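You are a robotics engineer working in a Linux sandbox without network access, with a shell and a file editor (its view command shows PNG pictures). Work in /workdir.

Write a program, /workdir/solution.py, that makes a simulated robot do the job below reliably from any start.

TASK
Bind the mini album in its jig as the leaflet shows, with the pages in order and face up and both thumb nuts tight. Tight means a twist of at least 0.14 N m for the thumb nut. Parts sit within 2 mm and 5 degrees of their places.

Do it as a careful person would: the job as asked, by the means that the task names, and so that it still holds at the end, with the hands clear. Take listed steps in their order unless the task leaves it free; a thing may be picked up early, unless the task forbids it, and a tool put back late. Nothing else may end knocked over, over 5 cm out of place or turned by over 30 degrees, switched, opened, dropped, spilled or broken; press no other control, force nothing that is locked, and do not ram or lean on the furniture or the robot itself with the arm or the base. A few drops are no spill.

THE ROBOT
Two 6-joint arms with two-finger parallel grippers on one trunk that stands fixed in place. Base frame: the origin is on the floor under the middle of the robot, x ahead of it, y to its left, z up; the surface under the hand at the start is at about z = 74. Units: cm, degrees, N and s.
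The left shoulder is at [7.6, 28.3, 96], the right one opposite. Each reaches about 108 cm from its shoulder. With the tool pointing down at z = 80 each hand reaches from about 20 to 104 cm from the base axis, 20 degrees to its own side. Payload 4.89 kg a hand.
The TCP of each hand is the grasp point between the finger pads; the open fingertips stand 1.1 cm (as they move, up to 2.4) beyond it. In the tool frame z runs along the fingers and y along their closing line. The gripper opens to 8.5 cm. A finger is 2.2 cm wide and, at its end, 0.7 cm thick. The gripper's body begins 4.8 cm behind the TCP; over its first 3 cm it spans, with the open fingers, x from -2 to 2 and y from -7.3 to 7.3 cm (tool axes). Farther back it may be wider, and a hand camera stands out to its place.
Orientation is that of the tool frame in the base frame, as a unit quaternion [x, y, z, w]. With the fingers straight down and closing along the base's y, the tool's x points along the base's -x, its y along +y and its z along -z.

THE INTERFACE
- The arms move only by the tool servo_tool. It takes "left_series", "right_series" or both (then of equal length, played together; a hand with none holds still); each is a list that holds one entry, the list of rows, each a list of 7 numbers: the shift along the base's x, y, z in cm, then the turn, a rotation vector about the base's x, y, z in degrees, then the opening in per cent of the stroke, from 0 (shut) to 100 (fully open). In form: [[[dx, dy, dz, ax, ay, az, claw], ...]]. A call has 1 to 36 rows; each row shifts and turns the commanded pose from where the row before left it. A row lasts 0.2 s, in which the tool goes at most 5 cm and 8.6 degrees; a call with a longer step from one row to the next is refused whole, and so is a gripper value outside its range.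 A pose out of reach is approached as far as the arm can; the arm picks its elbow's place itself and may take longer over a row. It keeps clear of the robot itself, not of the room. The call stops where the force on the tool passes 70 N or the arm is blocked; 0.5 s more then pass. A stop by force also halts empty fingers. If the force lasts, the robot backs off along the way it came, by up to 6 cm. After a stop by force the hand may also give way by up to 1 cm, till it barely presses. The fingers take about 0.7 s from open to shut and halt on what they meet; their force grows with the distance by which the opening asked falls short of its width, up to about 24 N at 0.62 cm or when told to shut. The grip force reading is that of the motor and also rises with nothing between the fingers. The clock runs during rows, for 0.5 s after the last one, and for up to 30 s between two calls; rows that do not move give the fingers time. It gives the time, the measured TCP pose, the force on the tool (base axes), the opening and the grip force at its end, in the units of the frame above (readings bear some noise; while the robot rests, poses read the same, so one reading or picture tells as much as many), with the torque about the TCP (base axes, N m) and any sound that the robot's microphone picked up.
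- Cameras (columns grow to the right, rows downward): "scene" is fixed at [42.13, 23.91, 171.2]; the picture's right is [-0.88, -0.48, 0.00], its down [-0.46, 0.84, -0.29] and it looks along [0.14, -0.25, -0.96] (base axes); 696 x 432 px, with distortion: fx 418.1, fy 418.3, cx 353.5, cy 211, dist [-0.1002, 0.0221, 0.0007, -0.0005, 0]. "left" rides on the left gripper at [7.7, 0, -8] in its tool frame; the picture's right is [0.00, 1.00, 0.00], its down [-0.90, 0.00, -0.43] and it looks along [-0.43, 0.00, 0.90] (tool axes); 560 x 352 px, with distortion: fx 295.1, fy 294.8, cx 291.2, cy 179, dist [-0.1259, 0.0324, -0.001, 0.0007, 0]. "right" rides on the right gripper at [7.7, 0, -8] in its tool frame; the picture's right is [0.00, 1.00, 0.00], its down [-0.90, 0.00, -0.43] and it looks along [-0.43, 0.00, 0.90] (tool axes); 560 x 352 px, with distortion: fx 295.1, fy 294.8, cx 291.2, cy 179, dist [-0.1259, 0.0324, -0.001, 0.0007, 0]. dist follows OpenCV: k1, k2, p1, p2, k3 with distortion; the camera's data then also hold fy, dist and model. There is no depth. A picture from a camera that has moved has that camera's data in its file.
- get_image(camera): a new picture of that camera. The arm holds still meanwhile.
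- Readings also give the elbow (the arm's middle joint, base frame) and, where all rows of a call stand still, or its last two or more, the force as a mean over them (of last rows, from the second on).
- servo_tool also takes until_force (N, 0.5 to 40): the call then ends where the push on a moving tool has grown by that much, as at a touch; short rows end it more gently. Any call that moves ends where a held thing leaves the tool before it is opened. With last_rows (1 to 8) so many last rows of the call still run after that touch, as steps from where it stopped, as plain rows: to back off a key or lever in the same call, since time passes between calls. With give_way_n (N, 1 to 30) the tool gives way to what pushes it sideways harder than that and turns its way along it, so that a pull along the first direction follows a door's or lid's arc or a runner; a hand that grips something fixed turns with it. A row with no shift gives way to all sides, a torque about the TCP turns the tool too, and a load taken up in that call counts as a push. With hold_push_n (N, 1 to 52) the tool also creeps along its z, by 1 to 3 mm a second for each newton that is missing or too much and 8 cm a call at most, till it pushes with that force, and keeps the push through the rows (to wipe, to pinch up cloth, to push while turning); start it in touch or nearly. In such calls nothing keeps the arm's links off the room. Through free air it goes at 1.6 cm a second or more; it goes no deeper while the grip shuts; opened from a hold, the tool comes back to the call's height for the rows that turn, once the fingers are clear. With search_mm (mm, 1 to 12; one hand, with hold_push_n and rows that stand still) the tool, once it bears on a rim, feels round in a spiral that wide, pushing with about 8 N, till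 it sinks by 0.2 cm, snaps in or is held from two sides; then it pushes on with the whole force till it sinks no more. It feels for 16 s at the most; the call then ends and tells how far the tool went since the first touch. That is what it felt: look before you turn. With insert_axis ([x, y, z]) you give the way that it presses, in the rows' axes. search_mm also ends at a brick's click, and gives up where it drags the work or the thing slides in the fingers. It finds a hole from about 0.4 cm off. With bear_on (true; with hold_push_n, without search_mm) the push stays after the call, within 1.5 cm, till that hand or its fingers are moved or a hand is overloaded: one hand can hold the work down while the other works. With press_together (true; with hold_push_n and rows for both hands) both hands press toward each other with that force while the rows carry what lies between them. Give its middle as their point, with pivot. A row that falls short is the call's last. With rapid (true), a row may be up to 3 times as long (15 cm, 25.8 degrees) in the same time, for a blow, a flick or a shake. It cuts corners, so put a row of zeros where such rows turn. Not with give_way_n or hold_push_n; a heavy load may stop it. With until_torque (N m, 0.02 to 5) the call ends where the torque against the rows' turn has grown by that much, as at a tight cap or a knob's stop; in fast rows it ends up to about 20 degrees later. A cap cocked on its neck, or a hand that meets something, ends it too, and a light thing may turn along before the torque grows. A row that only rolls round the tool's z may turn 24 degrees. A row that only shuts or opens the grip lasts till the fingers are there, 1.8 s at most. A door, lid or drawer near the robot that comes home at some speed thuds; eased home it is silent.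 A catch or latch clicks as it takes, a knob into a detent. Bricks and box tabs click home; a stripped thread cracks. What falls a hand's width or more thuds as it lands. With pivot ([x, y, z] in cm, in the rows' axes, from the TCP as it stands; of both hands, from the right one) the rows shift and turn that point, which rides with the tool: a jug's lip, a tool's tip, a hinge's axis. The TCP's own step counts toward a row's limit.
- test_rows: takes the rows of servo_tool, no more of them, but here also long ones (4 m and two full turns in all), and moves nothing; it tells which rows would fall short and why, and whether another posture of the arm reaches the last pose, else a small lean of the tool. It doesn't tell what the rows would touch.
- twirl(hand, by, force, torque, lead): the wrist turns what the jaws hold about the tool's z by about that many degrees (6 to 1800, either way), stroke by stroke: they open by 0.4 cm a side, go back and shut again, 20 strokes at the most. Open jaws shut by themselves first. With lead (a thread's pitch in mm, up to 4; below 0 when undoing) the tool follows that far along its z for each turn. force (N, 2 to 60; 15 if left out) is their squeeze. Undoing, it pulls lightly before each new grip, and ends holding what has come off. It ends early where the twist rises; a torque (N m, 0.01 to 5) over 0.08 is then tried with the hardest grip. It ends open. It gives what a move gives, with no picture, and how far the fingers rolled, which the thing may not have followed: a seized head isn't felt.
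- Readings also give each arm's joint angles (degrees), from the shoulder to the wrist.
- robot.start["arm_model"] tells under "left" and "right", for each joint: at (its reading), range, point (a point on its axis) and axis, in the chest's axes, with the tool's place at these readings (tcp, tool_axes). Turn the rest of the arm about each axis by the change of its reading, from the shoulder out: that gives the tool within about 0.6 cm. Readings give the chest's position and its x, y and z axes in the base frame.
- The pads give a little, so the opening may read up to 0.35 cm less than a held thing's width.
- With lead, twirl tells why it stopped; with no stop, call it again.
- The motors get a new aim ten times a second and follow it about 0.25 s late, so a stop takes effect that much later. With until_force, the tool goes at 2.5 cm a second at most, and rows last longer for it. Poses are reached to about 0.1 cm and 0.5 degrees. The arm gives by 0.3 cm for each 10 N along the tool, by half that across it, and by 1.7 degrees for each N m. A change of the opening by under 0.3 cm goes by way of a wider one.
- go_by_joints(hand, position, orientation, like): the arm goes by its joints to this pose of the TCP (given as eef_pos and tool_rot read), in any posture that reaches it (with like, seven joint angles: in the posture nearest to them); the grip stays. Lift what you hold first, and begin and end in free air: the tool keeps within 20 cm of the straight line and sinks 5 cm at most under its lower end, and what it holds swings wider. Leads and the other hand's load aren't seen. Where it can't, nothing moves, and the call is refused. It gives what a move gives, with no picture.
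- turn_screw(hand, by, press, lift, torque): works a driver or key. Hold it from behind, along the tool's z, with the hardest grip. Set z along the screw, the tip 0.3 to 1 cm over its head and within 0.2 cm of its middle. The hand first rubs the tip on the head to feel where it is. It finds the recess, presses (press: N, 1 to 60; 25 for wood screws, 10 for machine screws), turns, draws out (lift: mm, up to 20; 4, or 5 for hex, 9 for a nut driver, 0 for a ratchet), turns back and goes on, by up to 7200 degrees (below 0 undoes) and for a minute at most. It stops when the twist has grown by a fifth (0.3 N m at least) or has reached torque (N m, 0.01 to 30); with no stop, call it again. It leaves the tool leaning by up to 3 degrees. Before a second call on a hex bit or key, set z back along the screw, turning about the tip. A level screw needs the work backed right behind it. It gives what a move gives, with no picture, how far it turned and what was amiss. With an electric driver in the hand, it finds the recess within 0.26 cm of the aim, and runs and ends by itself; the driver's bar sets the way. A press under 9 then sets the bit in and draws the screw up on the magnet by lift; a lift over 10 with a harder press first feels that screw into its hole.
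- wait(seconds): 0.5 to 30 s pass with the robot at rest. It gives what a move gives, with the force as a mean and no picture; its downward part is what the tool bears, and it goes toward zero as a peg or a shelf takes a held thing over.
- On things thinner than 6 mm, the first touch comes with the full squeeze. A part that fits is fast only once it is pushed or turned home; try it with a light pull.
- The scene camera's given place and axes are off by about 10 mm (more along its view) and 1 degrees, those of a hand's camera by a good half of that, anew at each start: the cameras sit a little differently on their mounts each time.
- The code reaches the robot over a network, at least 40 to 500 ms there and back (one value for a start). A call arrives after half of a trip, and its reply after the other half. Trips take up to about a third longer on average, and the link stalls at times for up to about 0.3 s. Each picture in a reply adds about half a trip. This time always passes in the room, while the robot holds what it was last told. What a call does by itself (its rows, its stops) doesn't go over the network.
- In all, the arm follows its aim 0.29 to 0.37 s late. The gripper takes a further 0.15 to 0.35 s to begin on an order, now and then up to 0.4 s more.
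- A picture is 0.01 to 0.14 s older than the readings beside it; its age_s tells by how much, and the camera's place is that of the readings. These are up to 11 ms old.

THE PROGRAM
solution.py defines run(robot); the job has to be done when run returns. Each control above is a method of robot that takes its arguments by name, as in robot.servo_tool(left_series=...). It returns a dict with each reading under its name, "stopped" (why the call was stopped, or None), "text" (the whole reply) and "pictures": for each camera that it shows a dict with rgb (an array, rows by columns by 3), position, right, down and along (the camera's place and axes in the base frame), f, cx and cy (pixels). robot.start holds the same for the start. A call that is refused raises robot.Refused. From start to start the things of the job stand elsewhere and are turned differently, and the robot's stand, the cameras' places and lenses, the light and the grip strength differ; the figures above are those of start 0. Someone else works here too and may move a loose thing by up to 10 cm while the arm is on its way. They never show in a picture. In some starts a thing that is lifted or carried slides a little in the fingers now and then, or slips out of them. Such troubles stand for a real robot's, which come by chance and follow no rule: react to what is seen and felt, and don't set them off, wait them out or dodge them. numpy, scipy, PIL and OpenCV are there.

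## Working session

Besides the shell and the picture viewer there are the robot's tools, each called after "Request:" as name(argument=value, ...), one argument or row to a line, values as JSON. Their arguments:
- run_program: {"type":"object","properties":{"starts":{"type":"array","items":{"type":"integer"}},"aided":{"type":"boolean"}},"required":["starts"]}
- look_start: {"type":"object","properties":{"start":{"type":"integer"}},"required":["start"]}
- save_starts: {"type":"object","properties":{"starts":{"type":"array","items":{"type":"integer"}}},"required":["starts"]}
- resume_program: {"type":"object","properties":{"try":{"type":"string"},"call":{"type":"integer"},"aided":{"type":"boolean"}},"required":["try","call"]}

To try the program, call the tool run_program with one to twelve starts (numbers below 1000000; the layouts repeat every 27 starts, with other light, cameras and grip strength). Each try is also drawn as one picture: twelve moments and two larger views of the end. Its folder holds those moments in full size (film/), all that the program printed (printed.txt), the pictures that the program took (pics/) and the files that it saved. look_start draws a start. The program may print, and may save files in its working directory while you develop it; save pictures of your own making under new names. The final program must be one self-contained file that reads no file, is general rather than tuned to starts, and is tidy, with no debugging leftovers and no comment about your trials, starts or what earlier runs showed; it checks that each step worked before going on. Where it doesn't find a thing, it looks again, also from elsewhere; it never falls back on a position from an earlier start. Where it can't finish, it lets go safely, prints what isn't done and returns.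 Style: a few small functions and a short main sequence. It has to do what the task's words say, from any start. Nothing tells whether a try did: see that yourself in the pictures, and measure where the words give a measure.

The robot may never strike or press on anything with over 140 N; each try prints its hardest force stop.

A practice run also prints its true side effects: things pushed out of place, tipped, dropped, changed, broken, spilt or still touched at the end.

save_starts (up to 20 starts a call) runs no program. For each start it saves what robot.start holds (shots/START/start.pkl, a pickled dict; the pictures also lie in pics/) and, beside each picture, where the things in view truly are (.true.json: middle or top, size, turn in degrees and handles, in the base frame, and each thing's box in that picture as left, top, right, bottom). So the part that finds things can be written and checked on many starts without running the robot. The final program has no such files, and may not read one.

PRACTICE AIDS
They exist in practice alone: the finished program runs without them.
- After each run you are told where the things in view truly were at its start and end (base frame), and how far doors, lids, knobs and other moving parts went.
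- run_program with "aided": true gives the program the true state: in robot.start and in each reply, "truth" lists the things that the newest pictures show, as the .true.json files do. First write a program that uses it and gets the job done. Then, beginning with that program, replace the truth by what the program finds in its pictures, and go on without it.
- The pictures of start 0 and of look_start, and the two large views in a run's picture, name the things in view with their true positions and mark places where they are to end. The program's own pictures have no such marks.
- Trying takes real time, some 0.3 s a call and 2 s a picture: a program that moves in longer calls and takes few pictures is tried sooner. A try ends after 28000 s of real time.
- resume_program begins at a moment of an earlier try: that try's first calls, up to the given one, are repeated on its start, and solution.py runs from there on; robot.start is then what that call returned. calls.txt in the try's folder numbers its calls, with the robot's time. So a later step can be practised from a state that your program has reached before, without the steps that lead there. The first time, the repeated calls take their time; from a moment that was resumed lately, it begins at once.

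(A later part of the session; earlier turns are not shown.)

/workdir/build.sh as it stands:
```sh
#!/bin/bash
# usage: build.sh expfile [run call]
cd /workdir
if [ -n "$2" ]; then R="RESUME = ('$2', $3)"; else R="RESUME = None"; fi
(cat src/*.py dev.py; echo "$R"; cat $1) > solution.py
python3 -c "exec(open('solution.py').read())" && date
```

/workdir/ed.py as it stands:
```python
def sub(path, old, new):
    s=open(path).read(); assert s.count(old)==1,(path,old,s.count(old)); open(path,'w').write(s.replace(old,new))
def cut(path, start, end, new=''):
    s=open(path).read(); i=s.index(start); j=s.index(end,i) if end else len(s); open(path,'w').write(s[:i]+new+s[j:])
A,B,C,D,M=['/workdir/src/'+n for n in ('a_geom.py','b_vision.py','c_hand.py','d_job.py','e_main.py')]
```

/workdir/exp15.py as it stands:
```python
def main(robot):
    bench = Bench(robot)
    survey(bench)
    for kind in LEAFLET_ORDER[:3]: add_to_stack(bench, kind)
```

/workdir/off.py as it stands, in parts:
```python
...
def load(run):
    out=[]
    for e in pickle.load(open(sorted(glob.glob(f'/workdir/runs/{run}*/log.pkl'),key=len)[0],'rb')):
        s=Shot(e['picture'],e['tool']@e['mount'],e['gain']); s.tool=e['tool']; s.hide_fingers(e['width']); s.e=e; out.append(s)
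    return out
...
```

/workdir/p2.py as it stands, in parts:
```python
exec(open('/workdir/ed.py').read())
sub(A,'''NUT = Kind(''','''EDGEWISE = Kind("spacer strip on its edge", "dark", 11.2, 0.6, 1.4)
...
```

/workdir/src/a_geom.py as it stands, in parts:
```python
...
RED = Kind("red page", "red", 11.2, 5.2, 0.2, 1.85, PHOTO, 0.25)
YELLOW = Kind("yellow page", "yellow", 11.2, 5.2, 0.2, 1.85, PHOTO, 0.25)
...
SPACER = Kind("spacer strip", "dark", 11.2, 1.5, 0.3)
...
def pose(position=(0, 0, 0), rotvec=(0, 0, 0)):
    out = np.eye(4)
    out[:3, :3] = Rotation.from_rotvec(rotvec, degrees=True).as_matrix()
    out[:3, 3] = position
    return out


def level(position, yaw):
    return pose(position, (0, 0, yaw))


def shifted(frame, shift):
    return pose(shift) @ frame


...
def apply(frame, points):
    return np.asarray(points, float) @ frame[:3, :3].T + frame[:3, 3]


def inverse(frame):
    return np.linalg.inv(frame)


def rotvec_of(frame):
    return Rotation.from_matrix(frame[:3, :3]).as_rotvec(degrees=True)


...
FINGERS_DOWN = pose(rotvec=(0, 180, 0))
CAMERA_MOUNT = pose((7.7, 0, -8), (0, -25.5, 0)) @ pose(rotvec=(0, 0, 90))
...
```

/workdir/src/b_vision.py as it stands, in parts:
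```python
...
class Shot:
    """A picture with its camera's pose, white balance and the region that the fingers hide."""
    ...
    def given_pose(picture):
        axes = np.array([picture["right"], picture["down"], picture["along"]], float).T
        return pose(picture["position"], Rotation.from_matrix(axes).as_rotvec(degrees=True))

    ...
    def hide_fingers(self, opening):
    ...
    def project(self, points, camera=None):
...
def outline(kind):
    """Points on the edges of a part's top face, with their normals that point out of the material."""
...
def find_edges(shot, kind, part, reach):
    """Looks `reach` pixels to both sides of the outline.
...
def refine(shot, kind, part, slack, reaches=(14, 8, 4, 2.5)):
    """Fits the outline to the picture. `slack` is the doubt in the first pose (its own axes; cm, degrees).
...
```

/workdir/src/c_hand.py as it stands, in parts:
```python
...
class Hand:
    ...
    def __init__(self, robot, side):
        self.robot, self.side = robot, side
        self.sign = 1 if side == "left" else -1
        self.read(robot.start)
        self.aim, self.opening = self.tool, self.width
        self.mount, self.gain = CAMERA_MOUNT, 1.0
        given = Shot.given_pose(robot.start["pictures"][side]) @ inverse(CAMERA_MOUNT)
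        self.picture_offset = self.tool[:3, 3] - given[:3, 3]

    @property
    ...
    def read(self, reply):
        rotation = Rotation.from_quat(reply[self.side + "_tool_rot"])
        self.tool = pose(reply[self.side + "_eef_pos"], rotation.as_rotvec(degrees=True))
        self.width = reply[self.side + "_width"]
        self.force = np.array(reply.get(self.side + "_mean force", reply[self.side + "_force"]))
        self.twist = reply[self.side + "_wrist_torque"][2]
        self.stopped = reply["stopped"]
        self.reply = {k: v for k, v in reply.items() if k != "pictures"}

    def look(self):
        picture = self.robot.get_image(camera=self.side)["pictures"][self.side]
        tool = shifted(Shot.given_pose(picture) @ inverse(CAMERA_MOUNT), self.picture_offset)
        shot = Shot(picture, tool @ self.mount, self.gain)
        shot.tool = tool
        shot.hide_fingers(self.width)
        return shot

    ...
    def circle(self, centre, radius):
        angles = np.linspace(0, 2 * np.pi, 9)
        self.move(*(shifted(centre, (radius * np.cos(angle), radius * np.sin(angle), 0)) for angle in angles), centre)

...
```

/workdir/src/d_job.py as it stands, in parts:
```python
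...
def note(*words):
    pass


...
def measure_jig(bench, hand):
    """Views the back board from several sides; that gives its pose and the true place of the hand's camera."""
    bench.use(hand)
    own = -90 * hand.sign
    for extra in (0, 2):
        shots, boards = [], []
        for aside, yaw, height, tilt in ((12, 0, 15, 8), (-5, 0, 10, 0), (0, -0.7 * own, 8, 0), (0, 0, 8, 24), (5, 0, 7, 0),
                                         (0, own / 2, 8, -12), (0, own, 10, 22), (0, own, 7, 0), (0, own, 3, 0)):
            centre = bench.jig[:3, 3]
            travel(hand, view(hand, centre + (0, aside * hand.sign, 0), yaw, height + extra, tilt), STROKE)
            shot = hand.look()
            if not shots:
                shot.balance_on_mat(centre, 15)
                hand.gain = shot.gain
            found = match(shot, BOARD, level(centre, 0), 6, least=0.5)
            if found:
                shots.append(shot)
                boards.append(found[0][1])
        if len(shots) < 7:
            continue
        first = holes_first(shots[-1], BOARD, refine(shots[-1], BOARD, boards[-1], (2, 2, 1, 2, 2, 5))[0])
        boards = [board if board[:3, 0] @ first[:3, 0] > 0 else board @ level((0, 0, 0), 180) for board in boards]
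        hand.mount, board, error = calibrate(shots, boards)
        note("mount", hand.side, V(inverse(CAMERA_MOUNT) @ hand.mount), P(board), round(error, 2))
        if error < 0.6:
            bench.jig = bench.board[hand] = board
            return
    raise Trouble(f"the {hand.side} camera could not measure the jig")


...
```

Request:
run_program(
  starts=[57,59,52,54,56,58,60,62],
  aided=true,
)

```text
start 57: the program ran to its end; ended at 216 s after 129 calls; force stops 0; side effects: none; picture: runs/051_start57/film.png
truly, at the start (base frame, cm): album page middle [66.3, -25.1, 75.4], turned -108.0 degrees; spacer strip middle [92.9, 20.5, 75.3], turned -94.0 degrees; album page middle [85.7, 21.0, 75.4], turned -94.0 degrees; spacer strip middle [83.0, -30.5, 75.3], turned -108.0 degrees; album page middle [68.9, 22.3, 75.4], turned -94.0 degrees; spacer strip middle [88.1, -32.1, 75.3], turned -108.0 degrees; album page middle [77.3, 21.7, 75.3], turned -94.0 degrees; album cover middle [74.9, -27.9, 75.3], turned -108.0 degrees; thumb nut middle [82.0, 10.4, 74.7], turned 80.0 degrees; thumb nut middle [82.1, -14.4, 74.7], turned 72.0 degrees; ribbed rest middle [76.8, -28.5, 74.6], turned -108.0 degrees; album back board middle [76.1, -2.0, 76.8], turned -90.0 degrees
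truly, at the end (base frame, cm): album page middle [76.2, -2.0, 75.7], turned -90.0 degrees; album page middle [76.2, -2.0, 76.2], turned -90.0 degrees; spacer strip middle [83.0, -30.5, 75.3], turned -108.0 degrees; album page middle [68.9, 22.3, 75.4], turned -94.0 degrees; spacer strip middle [88.1, -32.1, 75.3], turned -108.0 degrees; album page middle [77.3, 21.7, 75.3], turned -94.0 degrees; album cover middle [74.9, -27.9, 75.3], turned -108.0 degrees; thumb nut middle [82.0, 10.4, 74.7], turned 80.0 degrees; thumb nut middle [82.1, -14.4, 74.7], turned 72.0 degrees; album back board middle [76.1, -2.0, 76.8], turned -90.0 degrees; ribbed rest middle [80.2, 21.4, 74.6], turned -94.0 degrees; ribbed rest middle [76.8, -28.5, 74.6], turned -108.0 degrees; leaflet middle [109.3, 4.2, 87.1], turned -86.0 degrees; clock tower middle [66.7, -69.0, 76.0], turned -90.0 degrees; house roof middle [78.7, -65.5, 77.9], turned -90.0 degrees

start 59: the program ran to its end; ended at 196 s after 113 calls; force stops 0; side effects: none; picture: runs/051_start59/film.png
truly, at the start (base frame, cm): album page middle [72.3, -26.6, 75.4], turned -87.0 degrees; spacer strip middle [90.9, 29.5, 75.3], turned -71.0 degrees; album page middle [84.0, 27.2, 75.4], turned -71.0 degrees; spacer strip middle [89.7, -25.8, 75.3], turned -87.0 degrees; album page middle [68.1, 21.8, 75.4], turned -71.0 degrees; spacer strip middle [95.0, -25.5, 75.3], turned -87.0 degrees; album page middle [76.0, 24.5, 75.3], turned -71.0 degrees; album cover middle [81.3, -26.2, 75.3], turned -87.0 degrees; thumb nut middle [76.7, -15.6, 74.7], turned 103.0 degrees; thumb nut middle [94.9, -0.2, 74.7], turned 160.0 degrees; ribbed rest middle [78.8, 25.4, 74.6], turned -71.0 degrees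; ribbed rest middle [83.3, -26.1, 74.6], turned -87.0 degrees; album back board middle [81.1, -2.0, 76.8], turned -90.0 degrees
truly, at the end (base frame, cm): album page middle [81.2, -1.9, 76.0], turned -91.0 degrees; spacer strip middle [90.9, 29.5, 75.3], turned -71.0 degrees; album page middle [81.3, -2.0, 76.5], turned -90.0 degrees; spacer strip middle [89.7, -25.8, 75.3], turned -87.0 degrees; album page middle [68.1, 21.8, 75.4], turned -71.0 degrees; album page middle [76.0, 24.5, 75.3], turned -71.0 degrees; album cover middle [81.3, -26.2, 75.3], turned -87.0 degrees; thumb nut middle [76.7, -15.6, 74.7], turned 103.0 degrees; thumb nut middle [94.9, -0.2, 74.7], turned 160.0 degrees; album back board middle [81.2, -2.0, 77.1], turned -90.0 degrees; ribbed rest middle [83.3, -26.1, 74.6], turned -87.0 degrees; ribbed rest middle [78.8, 25.4, 74.6], turned -71.0 degrees; leaflet middle [116.7, -9.7, 87.1], turned -91.0 degrees; clock tower middle [71.7, -69.0, 76.0], turned -90.0 degrees

start 52: the program ran to its end; ended at 196 s after 123 calls; force stops 0; side effects: none; picture: runs/051_start52/film.png
truly, at the start (base frame, cm): album page middle [54.0, -26.3, 75.4], turned -100.0 degrees; spacer strip middle [82.6, 25.5, 75.3], turned -88.0 degrees; album page middle [75.3, 25.2, 75.4], turned -88.0 degrees; spacer strip middle [71.3, -29.4, 75.3], turned -100.0 degrees; album page middle [58.5, 24.4, 75.4], turned -88.0 degrees; spacer strip middle [76.5, -30.3, 75.3], turned -100.0 degrees; album page middle [66.9, 24.8, 75.3], turned -88.0 degrees; album cover middle [62.9, -27.9, 75.3], turned -100.0 degrees; thumb nut middle [76.6, -9.1, 74.7], turned -120.0 degrees; thumb nut middle [58.2, 8.1, 74.7], turned -6.0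 degrees; ribbed rest middle [69.8, 24.9, 74.6], turned -88.0 degrees; ribbed rest middle [64.9, -28.3, 74.6], turned -100.0 degrees; album back board middle [66.1, -2.0, 76.8], turned -90.0 degrees
truly, at the end (base frame, cm): album page middle [66.2, -2.0, 75.7], turned -90.0 degrees; album page middle [66.2, -2.0, 76.2], turned -90.0 degrees; spacer strip middle [71.3, -29.4, 75.3], turned -100.0 degrees; spacer strip middle [76.5, -30.3, 75.3], turned -100.0 degrees; album page middle [66.9, 24.8, 75.3], turned -88.0 degrees; album cover middle [62.9, -27.9, 75.3], turned -100.0 degrees; thumb nut middle [76.6, -9.1, 74.7], turned -120.0 degrees; thumb nut middle [58.2, 8.1, 74.7], turned -6.0 degrees; album back board middle [66.1, -2.0, 76.8], turned -90.0 degrees; ribbed rest middle [64.9, -28.3, 74.6], turned -100.0 degrees; ribbed rest middle [69.8, 24.9, 74.6], turned -88.0 degrees; leaflet middle [98.7, -4.9, 87.1], turned -89.0 degrees; house roof middle [68.7, -65.5, 77.9], turned -90.0 degrees; clock tower middle [56.7, -69.0, 76.0], turned -90.0 degrees

start 54: the program ran to its end; ended at 189 s after 111 calls; force stops 0; side effects: none; picture: runs/051_start54/film.png
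truly, at the start (base frame, cm): album page middle [54.5, -22.5, 75.4], turned -83.0 degrees; spacer strip middle [75.6, 15.8, 75.3], turned -106.0 degrees; album page middle [68.6, 17.9, 75.4], turned -106.0 degrees; spacer strip middle [71.9, -20.2, 75.3], turned -83.0 degrees; album page middle [52.5, 22.7, 75.4], turned -106.0 degrees; spacer strip middle [77.1, -19.5, 75.3], turned -83.0 degrees; album page middle [60.6, 20.3, 75.3], turned -106.0 degrees; album cover middle [63.4, -21.3, 75.3], turned -83.0 degrees; thumb nut middle [84.6, 25.1, 74.7], turned 131.0 degrees; thumb nut middle [79.4, -4.0, 74.7], turned -101.0 degrees; ribbed rest middle [65.4, -21.0, 74.6], turned -83.0 degrees; album back board middle [66.1, -2.0, 76.8], turned -90.0 degrees; ribbed rest middle [63.3, 19.5, 74.6], turned -106.0 degrees
truly, at the end (base frame, cm): album page middle [66.2, -2.0, 75.7], turned -90.0 degrees; spacer strip middle [75.6, 15.8, 75.3], turned -106.0 degrees; album page middle [66.2, -2.0, 76.2], turned -90.0 degrees; spacer strip middle [71.9, -20.2, 75.3], turned -83.0 degrees; album page middle [52.5, 22.7, 75.4], turned -106.0 degrees; album page middle [60.6, 20.3, 75.3], turned -106.0 degrees; album cover middle [63.4, -21.3, 75.3], turned -83.0 degrees; thumb nut middle [84.6, 25.1, 74.7], turned 131.0 degrees; thumb nut middle [79.4, -4.0, 74.7], turned -101.0 degrees; album back board middle [66.1, -2.0, 76.8], turned -90.0 degrees; ribbed rest middle [65.4, -21.0, 74.6], turned -83.0 degrees; ribbed rest middle [63.3, 19.5, 74.6], turned -106.0 degrees; leaflet middle [100.6, -2.1, 87.1], turned -90.0 degrees; house roof middle [68.7, -65.5, 77.9], turned -90.0 degrees; clock tower middle [56.7, -69.0, 76.0], turned -90.0 degrees

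start 56: the program ran to its end; ended at 188 s after 119 calls; force stops 0; side effects: none; picture: runs/051_start56/film.png
truly, at the start (base frame, cm): album page middle [66.5, -27.0, 75.4], turned -96.0 degrees; spacer strip middle [86.9, 22.4, 75.3], turned -97.0 degrees; album page middle [79.7, 23.3, 75.4], turned -97.0 degrees; spacer strip middle [83.9, -28.9, 75.3], turned -96.0 degrees; album page middle [63.0, 25.5, 75.4], turned -97.0 degrees; spacer strip middle [89.1, -29.5, 75.3], turned -96.0 degrees; album page middle [71.3, 24.4, 75.3], turned -97.0 degrees; album cover middle [75.4, -28.0, 75.3], turned -96.0 degrees; thumb nut middle [82.8, 12.6, 74.7], turned -169.0 degrees; thumb nut middle [87.0, 4.5, 74.7], turned 103.0 degrees; ribbed rest middle [74.2, 24.0, 74.6], turned -97.0 degrees; ribbed rest middle [77.4, -28.2, 74.6], turned -96.0 degrees; album back board middle [76.1, -2.0, 76.8], turned -90.0 degrees
truly, at the end (base frame, cm): album page middle [76.3, -2.0, 75.7], turned -90.0 degrees; spacer strip middle [86.9, 22.4, 75.3], turned -97.0 degrees; album page middle [76.2, -2.1, 76.2], turned -90.0 degrees; spacer strip middle [83.9, -28.9, 75.3], turned -96.0 degrees; album page middle [63.0, 25.5, 75.4], turned -97.0 degrees; album page middle [71.3, 24.4, 75.3], turned -97.0 degrees; album cover middle [75.4, -28.0, 75.3], turned -96.0 degrees; thumb nut middle [82.8, 12.6, 74.7], turned -169.0 degrees; thumb nut middle [87.0, 4.5, 74.7], turned 103.0 degrees; album back board middle [76.1, -2.1, 76.8], turned -90.0 degrees; ribbed rest middle [74.2, 24.0, 74.6], turned -97.0 degrees; ribbed rest middle [77.4, -28.2, 74.6], turned -96.0 degrees; leaflet middle [109.0, 7.1, 87.1], turned -92.0 degrees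; clock tower middle [66.7, -69.0, 76.0], turned -90.0 degrees; house roof middle [78.7, -65.5, 77.9], turned -90.0 degrees

start 58: the program ran to its end; ended at 193 s after 115 calls; force stops 0; side effects: none; picture: runs/051_start58/film.png
truly, at the start (base frame, cm): album page middle [61.6, -23.6, 75.4], turned -95.0 degrees; spacer strip middle [85.4, 28.9, 75.3], turned -86.0 degrees; album page middle [78.1, 28.4, 75.4], turned -86.0 degrees; spacer strip middle [79.0, -25.0, 75.3], turned -95.0 degrees; album page middle [61.3, 27.3, 75.4], turned -86.0 degrees; spacer strip middle [84.3, -25.4, 75.3], turned -95.0 degrees; album page middle [69.7, 27.9, 75.3], turned -86.0 degrees; album cover middle [70.5, -24.3, 75.3], turned -95.0 degrees; thumb nut middle [80.3, 4.8, 74.7], turned -20.0 degrees; thumb nut middle [87.6, 1.8, 74.7], turned 154.0 degrees; ribbed rest middle [72.6, 28.1, 74.6], turned -86.0 degrees; ribbed rest middle [72.5, -24.5, 74.6], turned -95.0 degrees; album back board middle [71.1, 3.0, 76.8], turned -90.0 degrees
truly, at the end (base frame, cm): album page middle [71.2, 3.0, 75.7], turned -90.0 degrees; album page middle [71.2, 3.0, 76.2], turned -90.0 degrees; spacer strip middle [79.0, -25.0, 75.3], turned -95.0 degrees; album page middle [61.3, 27.3, 75.4], turned -86.0 degrees; spacer strip middle [84.3, -25.4, 75.3], turned -95.0 degrees; album page middle [69.7, 27.9, 75.3], turned -86.0 degrees; album cover middle [70.5, -24.3, 75.3], turned -95.0 degrees; thumb nut middle [80.3, 4.8, 74.7], turned -20.0 degrees; thumb nut middle [87.6, 1.8, 74.7], turned 154.0 degrees; album back board middle [71.1, 3.0, 76.8], turned -90.0 degrees; ribbed rest middle [72.6, 28.1, 74.6], turned -86.0 degrees;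 ribbed rest middle [72.5, -24.5, 74.6], turned -95.0 degrees; leaflet middle [104.8, -7.1, 87.1], turned -86.0 degrees; clock tower middle [61.7, -64.0, 76.0], turned -90.0 degrees; house roof middle [73.7, -60.5, 77.9], turned -90.0 degrees; tower spire middle [60.2, -72.5, 76.5], turned -90.0 degrees

start 60: the program ran to its end; ended at 218 s after 111 calls; force stops 0; side effects: none; picture: runs/051_start60/film.png
truly, at the start (base frame, cm): album page middle [68.1, -17.2, 75.4], turned -92.0 degrees; spacer strip middle [92.1, 25.9, 75.3], turned -87.0 degrees; album page middle [84.9, 25.5, 75.4], turned -87.0 degrees; spacer strip middle [85.6, -17.7, 75.3], turned -92.0 degrees; album page middle [68.1, 24.6, 75.4], turned -87.0 degrees; spacer strip middle [90.9, -17.8, 75.3], turned -92.0 degrees; album page middle [76.5, 25.1, 75.3], turned -87.0 degrees; album cover middle [77.1, -17.4, 75.3], turned -92.0 degrees; thumb nut middle [99.2, 19.3, 74.7], turned -105.0 degrees; thumb nut middle [90.2, 8.7, 74.7], turned 109.0 degrees; ribbed rest middle [79.4, 25.2, 74.6], turned -87.0 degrees; ribbed rest middle [79.1, -17.5, 74.6], turned -92.0 degrees; album back board middle [81.1, 3.0, 76.8], turned -90.0 degrees
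truly, at the end (base frame, cm): album page middle [81.1, 3.0, 75.7], turned -90.0 degrees; album page middle [81.1, 3.0, 76.2], turned -90.0 degrees; spacer strip middle [85.6, -17.7, 75.3], turned -92.0 degrees; album page middle [68.1, 24.6, 75.4], turned -87.0 degrees; spacer strip middle [90.9, -17.8, 75.3], turned -92.0 degrees; album page middle [76.5, 25.1, 75.3], turned -87.0 degrees; album cover middle [77.1, -17.4, 75.3], turned -92.0 degrees; thumb nut middle [99.2, 19.3, 74.7], turned -105.0 degrees; thumb nut middle [90.2, 8.7, 74.7], turned 109.0 degrees; album back board middle [81.1, 3.0, 76.8], turned -90.0 degrees; ribbed rest middle [79.1, -17.5, 74.6], turned -92.0 degrees; ribbed rest middle [79.4, 25.2, 74.6], turned -87.0 degrees; leaflet middle [114.8, -0.7, 87.1], turned -96.0 degrees; clock tower middle [71.7, -64.0, 76.0], turned -90.0 degrees; house roof middle [83.7, -60.5, 77.9], turned -90.0 degrees

start 62: the program ran to its end; ended at 207 s after 125 calls; force stops 0; side effects: none; picture: runs/051_start62/film.png
truly, at the start (base frame, cm): album page middle [72.5, -22.2, 75.4], turned -81.0 degrees; spacer strip middle [92.7, 26.4, 75.3], turned -83.0 degrees; album page middle [85.4, 25.5, 75.4], turned -83.0 degrees; spacer strip middle [89.8, -19.5, 75.3], turned -81.0 degrees; album page middle [68.7, 23.5, 75.4], turned -83.0 degrees; spacer strip middle [95.0, -18.6, 75.3], turned -81.0 degrees; album page middle [77.1, 24.5, 75.3], turned -83.0 degrees; album cover middle [81.4, -20.8, 75.3], turned -81.0 degrees; thumb nut middle [58.1, -12.2, 74.7], turned 44.0 degrees; thumb nut middle [68.6, 12.2, 74.7], turned -85.0 degrees; ribbed rest middle [80.0, 24.9, 74.6], turned -83.0 degrees; album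 back board middle [76.1, -2.0, 76.8], turned -90.0 degrees; ribbed rest middle [83.3, -20.5, 74.6], turned -81.0 degrees
truly, at the end (base frame, cm): album page middle [76.2, -2.0, 75.7], turned -90.0 degrees; spacer strip middle [92.7, 26.4, 75.3], turned -83.0 degrees; album page middle [76.2, -2.1, 76.2], turned -90.0 degrees; spacer strip middle [89.8, -19.5, 75.3], turned -81.0 degrees; album page middle [68.7, 23.5, 75.4], turned -83.0 degrees; album page middle [77.1, 24.5, 75.3], turned -83.0 degrees; album cover middle [81.4, -20.8, 75.3], turned -81.0 degrees; thumb nut middle [58.1, -12.2, 74.7], turned 44.0 degrees; thumb nut middle [68.6, 12.2, 74.7], turned -85.0 degrees; album back board middle [76.1, -2.1, 76.8], turned -90.0 degrees; ribbed rest middle [83.3, -20.5, 74.6], turned -81.0 degrees; ribbed rest middle [80.0, 24.9, 74.6], turned -83.0 degrees; leaflet middle [111.8, -8.8, 87.1], turned -86.0 degrees; clock tower middle [66.7, -69.0, 76.0], turned -90.0 degrees; house roof middle [78.7, -65.5, 77.9], turned -90.0 degrees
```

```bash
cd /workdir && grep -H mount runs/05[01]_start5[79]/notes.txt | cut -c6-140; awk '/MARK.*add red/,0' runs/051_start59/notes.txt | grep -vE "^(above|lean)" | cut -c1-100; python3 - <<'E'
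import pickle
L=pickle.load(open('runs/051_start59/log.pkl','rb'))
for i,e in enumerate(L[20:],20): print(i,e['who'],[(t['centre'],t['tilt'],t['foot_top_z']) for t in e['truth'] if 'board' in t['name']])
E
python3 t13.py 051
```

```text
050_start57/notes.txt:mount left [-0.09  0.94 -0.99] [-0.93 -0.35 -0.74] [76.27 -1.96 75.58 | -89.9 t0.0] 0.13
050_start57/notes.txt:mount right [ 0.47 -0.18  0.  ] [-0.04  0.17  0.17] [76.10 -1.97 75.50 | -90.1 t0.0] 0.1
050_start57/notes.txt:stroke 7 yaw -9 T [0.01, 0.01, -0.1] t 630 [78.18  1.8  80.36] F [-0.5 -0.1 -0.3] w 2.17 stopped in row 8 (left h
050_start57/notes.txt:twist -24 -0.14 0 g 30.5 [78.17  1.76 80.38] F [-1.1 -0.2  0.7] w 2.19 stopped in row 4 (left hand): the torque g
050_start57/notes.txt:stroke 7 yaw -44 T [0.04, -0.03, -0.11] t 750 [78.01 -5.91 80.21] F [ 1.6 -0.1  0. ] w 2.18 stopped in row 12 (ri
050_start57/notes.txt:twist -24 -0.18 0 g 30.9 [78.01 -5.87 80.27] F [ 0.   1.8 -1.1] w 2.18 stopped in row 4 (right hand): the torque 
050_start57/notes.txt:twist -12 -0.19 0 g 30.5 [78.16  1.83 80.32] F [-0.1 -0.7 -0.6] w 2.16 stopped in row 4 (left hand): the torque g
050_start59/notes.txt:mount left [-0.3   0.97  0.92] [-0.3  -0.14  0.12] [81.32 -2.00 75.57 | -90.0 t0.0] 0.1
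050_start59/notes.txt:mount right [0.14 0.3  0.59] [-0.38  0.02 -0.25] [81.10 -2.02 75.54 | -89.9 t0.0] 0.14
050_start59/notes.txt:stroke 7 yaw -19 T [0.06, -0.06, -0.04] t 596 [83.19  1.79 80.31] F [-0.5 -0.6  0.3] w 2.18 stopped in row 9 (lef
050_start59/notes.txt:twist -24 -0.04 0 g 42.1 [83.15  1.76 80.31] F [-0.5 -0.1  0.2] w 2.17 stopped in row 4 (left hand): the torque g
050_start59/notes.txt:stroke 7 yaw -48 T [0.01, -0.02, -0.03] t 732 [83.04 -5.85 80.26] F [ 1.6 -0.3 -0.3] w 2.17 stopped in row 12 (ri
050_start59/notes.txt:twist -24 -0.15 0 g 41.8 [83.03 -5.84 80.25] F [1.4 1.2 1. ] w 2.13 stopped in row 4 (right hand): the torque gre
050_start59/notes.txt:twist -12 -0.16 0 g 42.0 [83.24  1.78 80.36] F [-0.7 -0.9  0.2] w 2.17 stopped in row 4 (left hand): the torque g
051_start57/notes.txt:mount left [-0.08  0.88 -0.98] [-1.06 -0.38 -0.65] [76.26 -1.96 75.57 | -90.0 t0.0] 0.11
051_start57/notes.txt:mount right [ 0.45 -0.19  0.05] [-0.09  0.21  0.13] [76.11 -1.98 75.49 | -90.0 t0.0] 0.1
051_start59/notes.txt:mount left [-0.25  0.88  0.9 ] [-0.59 -0.3   0.16] [81.31 -2.01 75.59 | -90.1 t0.0] 0.13
051_start59/notes.txt:mount right [0.18 0.34 0.56] [-0.28 -0.14 -0.16] [81.10 -2.02 75.55 | -90.1 t0.0] 0.11
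MARK 47 add red page t=73 cpu=13
look red page [72.27 -26.57 75.45 | -87.4 t0.0] 0.97 1.0
grip [ 72.18 -26.53  76.87] F [-0.13 -0.03  0.15] w 5.18 
carried [81.05 -1.99 81.17] F [ 0.3 -0.5  0. ] w 5.18 
held [ 0.02 -0.08  0.07] [0.01 0.08 0.4 ] 0.88 [ 0.06 -0.01  1.35] 5.18
gap 0.54 0.3 7.0
work_down 1.41 [81.1  -1.95 79.05] F [ 0.6 -0.2  1.9] w 5.18 stopped in row 7 (right hand): the forc
work_down 0.03 [81.16 -1.91 77.67] F [ 0.2 -0.3 -0.2] w 5.18 
scan 0.1 0.95
x fine red page [0.08 0.1 ] 0.92
MARK 65 add spacer strip t=107 cpu=14
look spacer strip [95.03 -25.54 75.55 | -87.4 t0.0] 0.97 0.98
grip [ 95.04 -25.51  77.18] F [-0.05 -0.07 -0.02] w 1.48 
carried [83.09 -1.91 81.46] F [ 0.8 -0.7  0.4] w 1.48 
held [-0.04  0.02 -0.09] [ 0.06  0.4  -0.17] 0.81 [-0.   -0.01  1.72] 1.48
gap 0.77 0.4 5.2
work_down 0.81 [82.92 -2.   79.35] F [ 0.8 -0.3 -0.2] w 1.48 stopped in row 8 (right hand): the forc
work_down -0.01 [83.02 -2.07 78.53] F [ 0.9 -0.6 -0.1] w 1.48 
scan -0.15 0.89
x fine spacer strip [0.11 0.04] 0.73
MARK 83 add yellow page t=139 cpu=14
look yellow page [84.19 27.17 75.50 | -71.3 t0.0] 0.96 0.96
grip [84.19 27.13 76.81] F [ 0.04 -0.13  0.21] w 5.2 
carried [81.28 -2.12 81.22] F [-0.5 -1.3 -0.1] w 5.2 
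held [ 0.16 -0.02  0.06] [ 0.29 -0.42 -0.64] 0.92 [-0.12 -0.    1.25] 5.2
gap 0.66 0.5 4.8
work_down 1.86 [81.38 -1.96 80.06] F [-0.4  0.8  0.5] w 5.2 stopped in row 3 (left hand): the force 
work_down 1.83 [81.39 -1.91 80.03] F [0.5 0.8 1.9] w 5.2 stopped in row 3 (left hand): the force on 
work_down 1.12 [81.28 -1.97 79.32] F [ 0.6 -1.   1.2] w 5.2 stopped in row 5 (left hand): the force 
work_down 1.16 [81.39 -1.95 79.36] F [-0.7 -2.7  1. ] w 5.2 stopped in row 3 (left hand): the force 
work_down 0.87 [81.42 -1.96 79.07] F [-1.4 -3.8  0.9] w 5.2 stopped in row 3 (left hand): the force 
scan 0.45 0.86
stack [-0.03  0.01  0.36] [-4.    0.58 -0.03] 0.96 0.89
20 overview [([81.1, -2.0, 76.8], 0, [75.2, 78.4])]
21 overview [([81.1, -2.0, 76.8], 0, [75.2, 78.4])]
22 locate_flat [([81.1, -2.0, 76.8], 0, [75.2, 78.4])]
23 in_hand [([81.1, -2.0, 76.8], 0, [75.2, 78.4])]
24 look_at_stack [([81.1, -2.0, 76.8], 0, [75.2, 78.4])]
25 locate_flat [([81.1, -2.0, 76.8], 0, [75.2, 78.4])]
26 in_hand [([81.1, -2.0, 76.8], 0, [75.2, 78.4])]
27 look_at_stack [([81.1, -2.1, 76.8], 0, [75.2, 78.4])]
28 locate_flat [([81.1, -2.1, 76.8], 0, [75.2, 78.4])]
29 in_hand [([81.1, -2.1, 76.8], 0, [75.2, 78.4])]
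30 look_at_stack [([81.2, -2.0, 77.1], 5, [75.2, 79.0])]
23
0 0.05 7 [4 3 0 0 0 0]
0.05 0.1 10 [7 3 0 0 0 0]
0.1 0.15 1 [1 0 0 0 0 0]
0.15 0.2 4 [0 2 1 0 1 0]
0.2 0.3 0 [0 0 0 0 0 0]
0.3 9 1 [0 0 0 0 1 0]
('051_start57', 'spacer', [0.3, -0.0, -0.07, -0.17, -0.03, 0.06, 0.83], 4, 5, 'L')
('051_start57', 'yellow', [0.19, 0.14, 0.04, 0.12, -0.28, 0.05, 0.88], 4, 5, 'L')
('051_start59', 'yellow', [0.16, -0.02, 0.06, 0.29, -0.42, -0.64, 0.92], 2, 5, 'L')
```

```bash
cd /workdir && cat > t14.py <<'E'
import pickle,sys,glob
exec(''.join(open(f).read() for f in sorted(glob.glob('/workdir/src/*.py'))))
np.set_printoptions(precision=2,suppress=True,linewidth=200)
def mk(e):
    s=Shot(e['picture'], e['tool']@e['mount'], e['gain']); s.tool=e['tool']; s.hide_fingers(e['width']); return s
def draw(s,kind,part,k=2):
    im=cv2.resize(s.picture['rgb'][...,::-1].copy(),None,fx=k,fy=k,interpolation=cv2.INTER_CUBIC)
    pts,pix,out,n=find_edges(s,kind,part,2.5)
    for p in s.project(apply(part,outline(kind)[0])): cv2.circle(im,tuple(((p+.5)*k).astype(int)),1,(255,0,255),-1)
    for p in pix: cv2.circle(im,tuple(((p+.5)*k).astype(int)),2,(0,255,0),1)
    return im
if __name__=='__main__':
  ims=[]
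  for r in sorted(glob.glob('runs/051*')):
    L=pickle.load(open(r+'/log.pkl','rb')); hs=[i for i,e in enumerate(L) if e['who']=='in_hand']
    for i,kind in zip(hs,(RED,SPACER,YELLOW)):
        e=L[i]; s=mk(e)
        t=min((t for t in e['truth'] if t['name'] in('album page','spacer strip')),key=lambda t:np.linalg.norm(np.array(t['centre'])-s.tool[:3,3]))
        g=level((*t['centre'][:2],t['foot_top_z'][0]+kind.thickness),t['yaw'])
        part,a=refine(s,kind,g,(0.7,0.2,0.5,5,10,1.5))
        loc=[x for x in L[i-1].get('notes',[]) if x.startswith('look')]
        print(r[-7:],e['side'][0],kind.name[:6],'true',g[:3,3],'meas-true',part[:3,3]-g[:3,3],'tool',s.tool[:3,3]-g[:3,3],[x for x in e['notes'] if x.startswith('held')][0][:24])
        if r[-2:] in('57','59') and e['side']=='left': ims.append(draw(s,kind,part)[:,260:900])
  cv2.imwrite('my/a.png',np.hstack(ims))
E
python3 t14.py
```

```text
start52 r red pa true [66.2 -2.  79.7] meas-true [-0.08 -0.03  0.03] tool [-0.08  0.03  1.41] held [ 0.07 -0.06  0.07]
start52 l spacer true [68.1 -2.1 80. ] meas-true [-0.04  0.05  0.26] tool [-0.05 -0.12  1.76] held [-0.06  0.11  0.22]
start52 l yellow true [66.3 -2.1 79.7] meas-true [-0.1   0.01  0.16] tool [-0.08  0.2   1.72] held [ 0.07  0.09 -0.05]
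start54 r red pa true [66.  -2.1 79.8] meas-true [-0.05 -0.03  0.11] tool [-0.05  0.06  1.36] held [ 0.04 -0.11  0.05]
start54 r spacer true [68.1 -2.  79.7] meas-true [ 0.01 -0.04  0.16] tool [-0.01  0.06  1.75] held [ 0.09 -0.04  0.15]
start54 l yellow true [65.9 -2.1 79.7] meas-true [-0.    0.05  0.04] tool [ 0.05 -0.02  1.36] held [-0.16 -0.06  0.02]
start56 r red pa true [76.1 -2.1 79.7] meas-true [0.02 0.02 0.12] tool [-0.02 -0.03  1.53] held [-0.04 -0.02  0.06]
start56 r spacer true [78.1 -2.1 79.7] meas-true [ 0.01  0.08 -0.04] tool [-0.03 -0.04  1.78] held [-0.07  0.06 -0.2 ]
start56 l yellow true [76.2 -1.9 79.6] meas-true [-0.02  0.03  0.03] tool [ 0.01 -0.11  1.54] held [-0.16 -0.02  0.01]
start57 r red pa true [76.  -2.  79.8] meas-true [0.02 0.02 0.03] tool [0.03 0.12 1.37] held [ 0.09 -0.11  0.06]
start57 l spacer true [77.9 -2.2 79.8] meas-true [0.16 0.02 0.03] tool [0.14 0.41 1.82] held [ 0.3  -0.   -0.07]
start57 l yellow true [76.5 -1.8 79.7] meas-true [0.18 0.01 0.14] tool [0.19 0.09 1.56] held [0.19 0.14 0.04] [ 
start58 r red pa true [71.   3.2 79.5] meas-true [-0.04  0.    0.07] tool [-0.02  0.    1.41] held [-0.01 -0.09  0.02]
start58 l spacer true [72.8  2.9 79.7] meas-true [-0.02  0.01 -0.05] tool [ 0.01 -0.06  1.78] held [ 0.01 -0.02 -0.12]
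start58 l yellow true [71.3  3.1 79.7] meas-true [ 0.01 -0.07  0.02] tool [ 0.03 -0.14  1.48] held [-0.09  0.03  0.02]
start59 r red pa true [81.  -2.1 79.7] meas-true [0.03 0.04 0.14] tool [0.02 0.1  1.49] held [ 0.02 -0.08  0.07]
start59 r spacer true [83.1 -1.9 79.8] meas-true [-0.02 -0.   -0.04] tool [-0.01 -0.01  1.68] held [-0.04  0.02 -0.09]
start59 l yellow true [81.3 -2.1 79.8] meas-true [0.2  0.05 0.15] tool [0.2  0.17 1.4 ] held [ 0.16 -0.02  0.06]
start60 r red pa true [81.3  2.9 79.7] meas-true [-0.07 -0.01  0.04] tool [-0.05  0.18  1.42] held [0.13 0.   0.01] [0
start60 l spacer true [82.9  3.  79.9] meas-true [-0.   -0.04  0.05] tool [-0.03  0.04  1.59] held [0.05 0.02 0.08] [ 
start60 l yellow true [81.2  3.1 79.5] meas-true [-0.07 -0.01 -0.  ] tool [-0.09 -0.03  1.39] held [-0.06  0.03  0.08]
start62 r red pa true [75.9 -2.  79.4] meas-true [-0.03 -0.08  0.12] tool [-0.04 -0.    1.36] held [0.08 0.05 0.05] [0
start62 r spacer true [78.  -2.4 80.1] meas-true [-0.05  0.04 -0.08] tool [-0.09  0.1   1.61] held [ 0.01 -0.08 -0.08]
start62 l yellow true [76.2 -1.9 79.8] meas-true [-0.02  0.05  0.09] tool [-0.01  0.09  1.34] held [-0.09  0.02  0.06]
```

View /workdir/my/a.png

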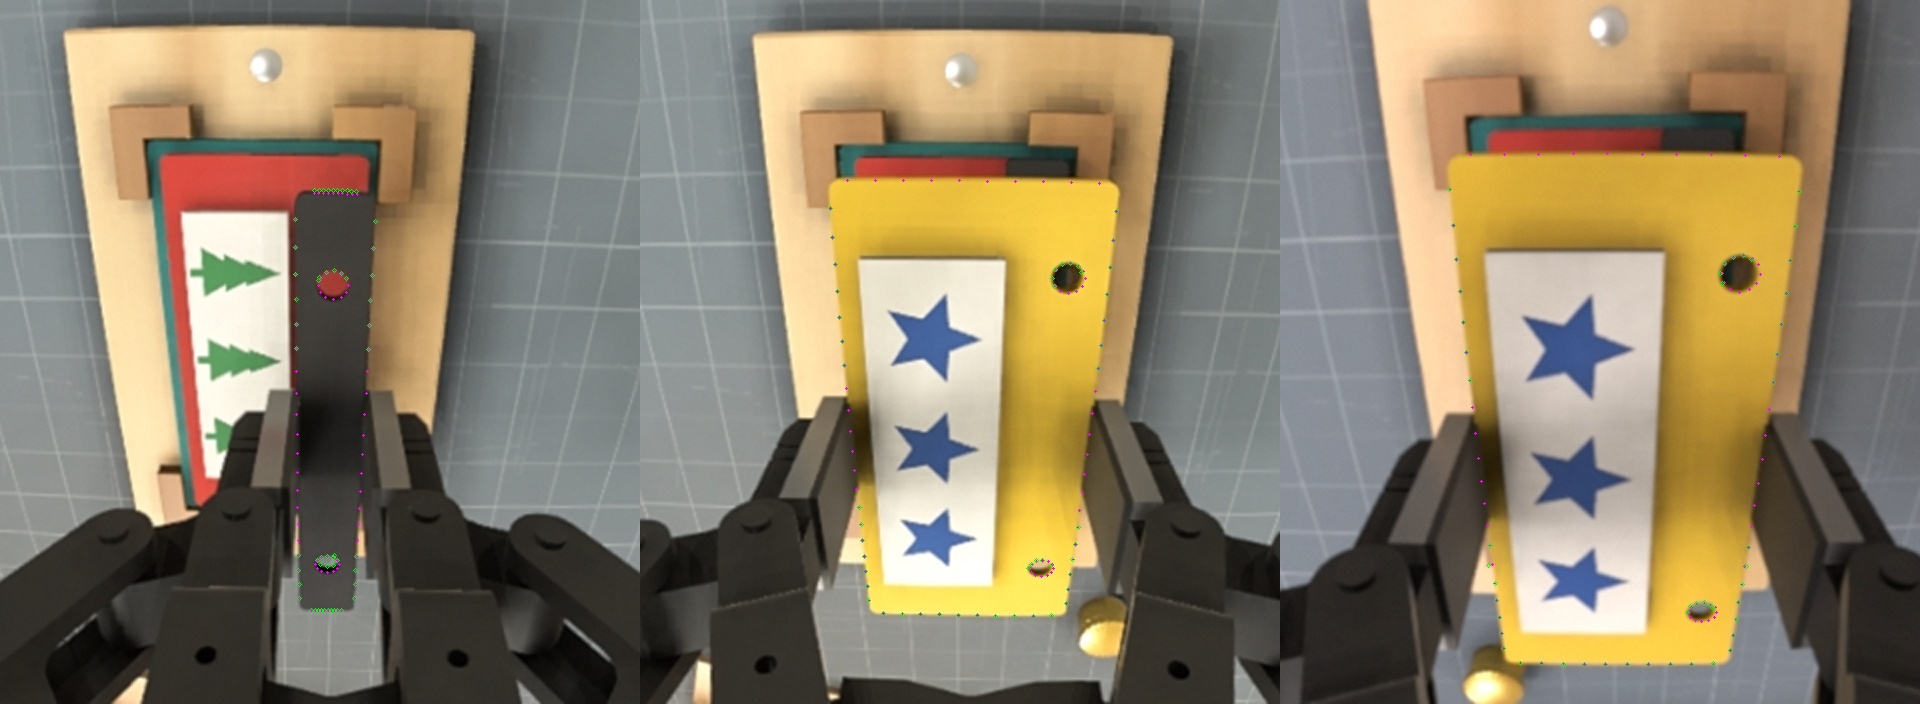

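```bash
cd /workdir && cat > t15.py <<'E'
import pickle,glob,re,sys,numpy as np
np.set_printoptions(precision=2,suppress=True,linewidth=200)
for r in sorted(glob.glob('runs/050*')):
    L=pickle.load(open(r+'/log.pkl','rb'))
    car=[np.array([float(x) for x in re.findall(r'-?\d+\.?\d*',l)][:3]) for l in open(r+'/notes.txt') if l.startswith('carried')]
    out={'left':[],'right':[]}
    for e in L:
        if e['who']=='in_hand':
            d=min((c-e['tool'][:3,3] for c in car),key=lambda d:np.linalg.norm(d))
            out[e['side']].append(d)
    print(r[-7:],*[(s[0],np.median(v,0),np.std(v,0)) for s,v in out.items()])
E
python3 t15.py | sed 's/array//g'; cat runs/050_start57/pics/0{00,25}_*.json | cut -c1-600
```

```text
start52 ('l', ([0.04, 0.02, 0.01]), ([0.  , 0.02, 0.02])) ('r', ([0.02, 0.01, 0.02]), ([0.02, 0.01, 0.02]))
start53 ('l', ([ 0.  , -0.05, -0.02]), ([0.01, 0.02, 0.03])) ('r', ([ 0.04, -0.01,  0.02]), ([0.01, 0.03, 0.02]))
start54 ('l', ([-0.02, -0.01, -0.03]), ([0.01, 0.  , 0.  ])) ('r', ([-0.  , -0.02, -0.  ]), ([0.01, 0.02, 0.02]))
start55 ('l', ([ 0.  , -0.01,  0.01]), ([0.01, 0.02, 0.01])) ('r', ([-0.04, -0.01, -0.01]), ([0.  , 0.03, 0.02]))
start56 ('l', ([-0.03,  0.  , -0.01]), ([0.01, 0.01, 0.01])) ('r', ([-0.01,  0.03, -0.01]), ([0.01, 0.02, 0.01]))
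start57 ('l', ([-0.05, -0.08, -0.03]), ([0.11, 0.13, 0.08])) ('r', ([-0.02, -0.02,  0.02]), ([0.02, 0.01, 0.01]))
start58 ('l', ([-0.02,  0.02, -0.04]), ([0.01, 0.01, 0.02])) ('r', ([ 0.  ,  0.  , -0.01]), ([0.02, 0.01, 0.02]))
start59 ('l', ([-0.13, -0.19, -0.01]), ([0.07, 0.08, 0.06])) ('r', ([ 0.01, -0.01, -0.01]), ([0.01, 0.01, 0.01]))
start60 ('l', ([ 0.03, -0.02,  0.04]), ([0.02, 0.01, 0.01])) ('r', ([ 0.02, -0.04, -0.02]), ([0.01, 0.02, 0.03]))
start61 ('l', ([ 0.01,  0.02, -0.  ]), ([0.  , 0.02, 0.01])) ('r', ([ 0.03, -0.  , -0.01]), ([0.01, 0.02, 0.01]))
start62 ('l', ([ 0.02,  0.02, -0.01]), ([0.02, 0.01, 0.01])) ('r', ([0.02, 0.01, 0.  ]), ([0.02, 0.02, 0.02]))
start72 ('l', ([-0.03,  0.01, -0.04]), ([0.01, 0.02, 0.02])) ('r', ([ 0.02, -0.03, -0.04]), ([0.01, 0.02, 0.02]))
{"position": [43.65, 30.22, 116.92], "right": [0.0014, 1.0, 0.0002], "down": [0.9025, -0.0013, 0.4306], "along": [0.4306, -0.0004, -0.9025], "f": 295.1, "cx": 291.2, "cy": 179.0, "fy": 294.8, "dist": [-0.1259, 0.0324, -0.001, 0.0007, 0], "model": "radial", "age_s": 0.036}{"position": [51.34, -20.61, 114.89], "right": [0.0011, 1.0, 0.0005], "down": [0.9024, -0.0011, 0.4307], "along": [0.4307, -0.0001, -0.9024], "f": 295.1, "cx": 291.2, "cy": 179.0, "fy": 294.8, "dist": [-0.1259, 0.0324, -0.001, 0.0007, 0], "model": "radial", "age_s": 0.035}{"position": [54.01, 15.56, 175.09], "right": [-0.8074,
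```

Request:
save_starts(
  starts=[57,59],
)

```text
shots/57: start.pkl, pics/000_scene.true.json, pics/000_right.true.json, pics/000_left.true.json
shots/59: start.pkl, pics/000_scene.true.json, pics/000_right.true.json, pics/000_left.true.json
```

```bash
cd /workdir && cat > t16.py <<'E'
import pickle,glob,re
exec(''.join(open(f).read() for f in sorted(glob.glob('/workdir/src/*.py'))))
np.set_printoptions(precision=3,suppress=True,linewidth=200)
for s in (57,59,0,3,5,7):
    st=pickle.load(open(f'shots/{s}/start.pkl','rb'))
    for side in ('left','right'):
        g=Shot.given_pose(st['pictures'][side])@inverse(CAMERA_MOUNT)
        print(s,side,st[side+'_eef_pos'],st[side+'_tool_rot'],np.array(st[side+'_eef_pos'])-g[:3,3],rotvec_of(g@inverse(FINGERS_DOWN)))
for s in (57,59):
    r=f'runs/050_start{s}'
    L=pickle.load(open(r+'/log.pkl','rb')); N=open(r+'/notes.txt').read().split('\n')
    car=[np.array([float(x) for x in re.findall(r'-?\d+\.?\d*',a)][:3]) for a,b in zip(N,N[1:]) if a.startswith('carried') and b.startswith('held')]
    for e,c in zip([e for e in L if e['who']=='in_hand'],car):
        g=Shot.given_pose(e['picture'])@inverse(CAMERA_MOUNT)
        print(s,e['side'],c-g[:3,3])
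E
python3 t16.py
```

```text
57 left [51.51, 30.43, 109.0] [0.0, 1.0, 0.0, 0.0] [0.159 0.219 0.079] [ 0.011 -0.007 -0.079]
57 right [59.13, -20.57, 106.81] [0.0, 1.0, 0.0, 0.0] [ 0.088  0.045 -0.082] [ 0.025 -0.014 -0.061]
59 left [58.36, 33.56, 103.68] [0.0, 1.0, 0.0, 0.0] [0.268 0.144 0.068] [-0.035 -0.014  0.01 ]
59 right [52.73, -19.0, 104.95] [0.0, 1.0, 0.0, 0.0] [ 0.065 -0.011 -0.034] [ 0.001 -0.032  0.01 ]
0 left [45.33, 32.97, 102.38] [0.0, 1.0, 0.0, 0.0] [-0.11  -0.093  0.03 ] [-0.029 -0.002 -0.021]
0 right [54.54, -12.97, 106.09] [0.0, 1.0, 0.0, 0.0] [-0.058  0.032 -0.028] [-0.007  0.011 -0.008]
3 left [60.74, 38.94, 100.03] [0.0, 1.0, 0.0, 0.0] [-0.192  0.051  0.008] [-0.156 -0.012 -0.069]
3 right [66.01, -23.9, 106.42] [0.0, 1.0, 0.0, 0.0] [-0.023  0.134 -0.073] [-0.165 -0.02  -0.085]
5 left [60.16, 29.19, 105.87] [0.0, 1.0, 0.0, 0.0] [ 0.193 -0.075 -0.017] [-0.05  -0.05   0.018]
5 right [67.02, -28.61, 108.44] [0.0, 1.0, 0.0, 0.0] [-0.006 -0.097 -0.096] [-0.036 -0.043  0.015]
7 left [56.65, 38.63, 103.94] [0.0, 1.0, 0.0, 0.0] [-0.123 -0.1   -0.023] [ 0.052 -0.02   0.024]
7 right [54.85, -11.45, 106.35] [0.0, 1.0, 0.001, 0.0] [-0.099  0.025 -0.039] [ 0.109 -0.063 -0.005]
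57 right [ 0.072  0.02  -0.078]
57 left [0.007 0.013 0.028]
57 right [ 0.044  0.026 -0.064]
57 left [0.03  0.019 0.062]
57 right [ 0.051  0.021 -0.06 ]
57 right [ 0.095 -0.    -0.041]
57 left [0.008 0.022 0.055]
57 right [ 0.064  0.042 -0.066]
57 left [ 0.074 -0.009  0.047]
57 right [ 0.096  0.035 -0.045]
59 right [ 0.053 -0.017 -0.048]
59 right [ 0.071 -0.017 -0.056]
59 left [ 0.046 -0.069  0.1  ]
59 left [ 0.068 -0.055  0.056]
59 left [ 0.039 -0.062  0.092]
59 right [ 0.099 -0.025 -0.035]
59 right [ 0.077 -0.008 -0.079]
59 left [ 0.073 -0.039  0.06 ]
59 right [ 0.082 -0.027 -0.047]
```

```bash
cd /workdir && python3 - <<'E'
exec(open('/workdir/ed.py').read())
sub(D, '''        for aside, yaw, height, tilt in ((12, 0, 15, 8), (-5, 0, 10, 0), (0, -0.7 * own, 8, 0), (0, 0, 8, 24), (5, 0, 7, 0),
                                         (0, own / 2, 8, -12), (0, own, 10, 22), (0, own, 7, 0), (0, own, 3, 0)):''',
'''        for aside, yaw, height, tilt in ((12, 0, 15, 8), (-5, 0, 10, 0), (0, -0.7 * own, 8, 0), (0, 0, 8, 24),
                                         (5, 0, 7, 0), (0, own / 2, 8, -12), (0, own, 10, 22), (0, own, 7, 0)):''')
sub(C, '''        self.read(robot.start)
        self.aim, self.opening = self.tool, self.width
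        self.mount, self.gain = CAMERA_MOUNT, 1.0
        given = Shot.given_pose(robot.start["pictures"][side]) @ inverse(CAMERA_MOUNT)
        self.picture_offset = self.tool[:3, 3] - given[:3, 3]
''', '''        self.mount, self.gain, self.bias = CAMERA_MOUNT, 1.0, np.zeros(3)
        self.read(robot.start)
        self.aim, self.opening = self.tool, self.width
''')
sub(C, 'self.tool = pose(reply[self.side + "_eef_pos"], rotation', 'self.tool = pose(reply[self.side + "_eef_pos"] - self.bias, rotation')
sub(C, '''        picture = self.robot.get_image(camera=self.side)["pictures"][self.side]
        tool = shifted(Shot.given_pose(picture) @ inverse(CAMERA_MOUNT), self.picture_offset)
''', '''        """Takes a picture; its camera's place also tells by how much the position readings are off."""
        reply = self.robot.get_image(camera=self.side)
        picture = reply["pictures"][self.side]
        tool = Shot.given_pose(picture) @ inverse(CAMERA_MOUNT)
        self.bias = reply[self.side + "_eef_pos"] - tool[:3, 3]
        note("bias", self.side, self.bias)
''')
E
./build.sh exp15.py
```

```text
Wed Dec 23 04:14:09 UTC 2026
```

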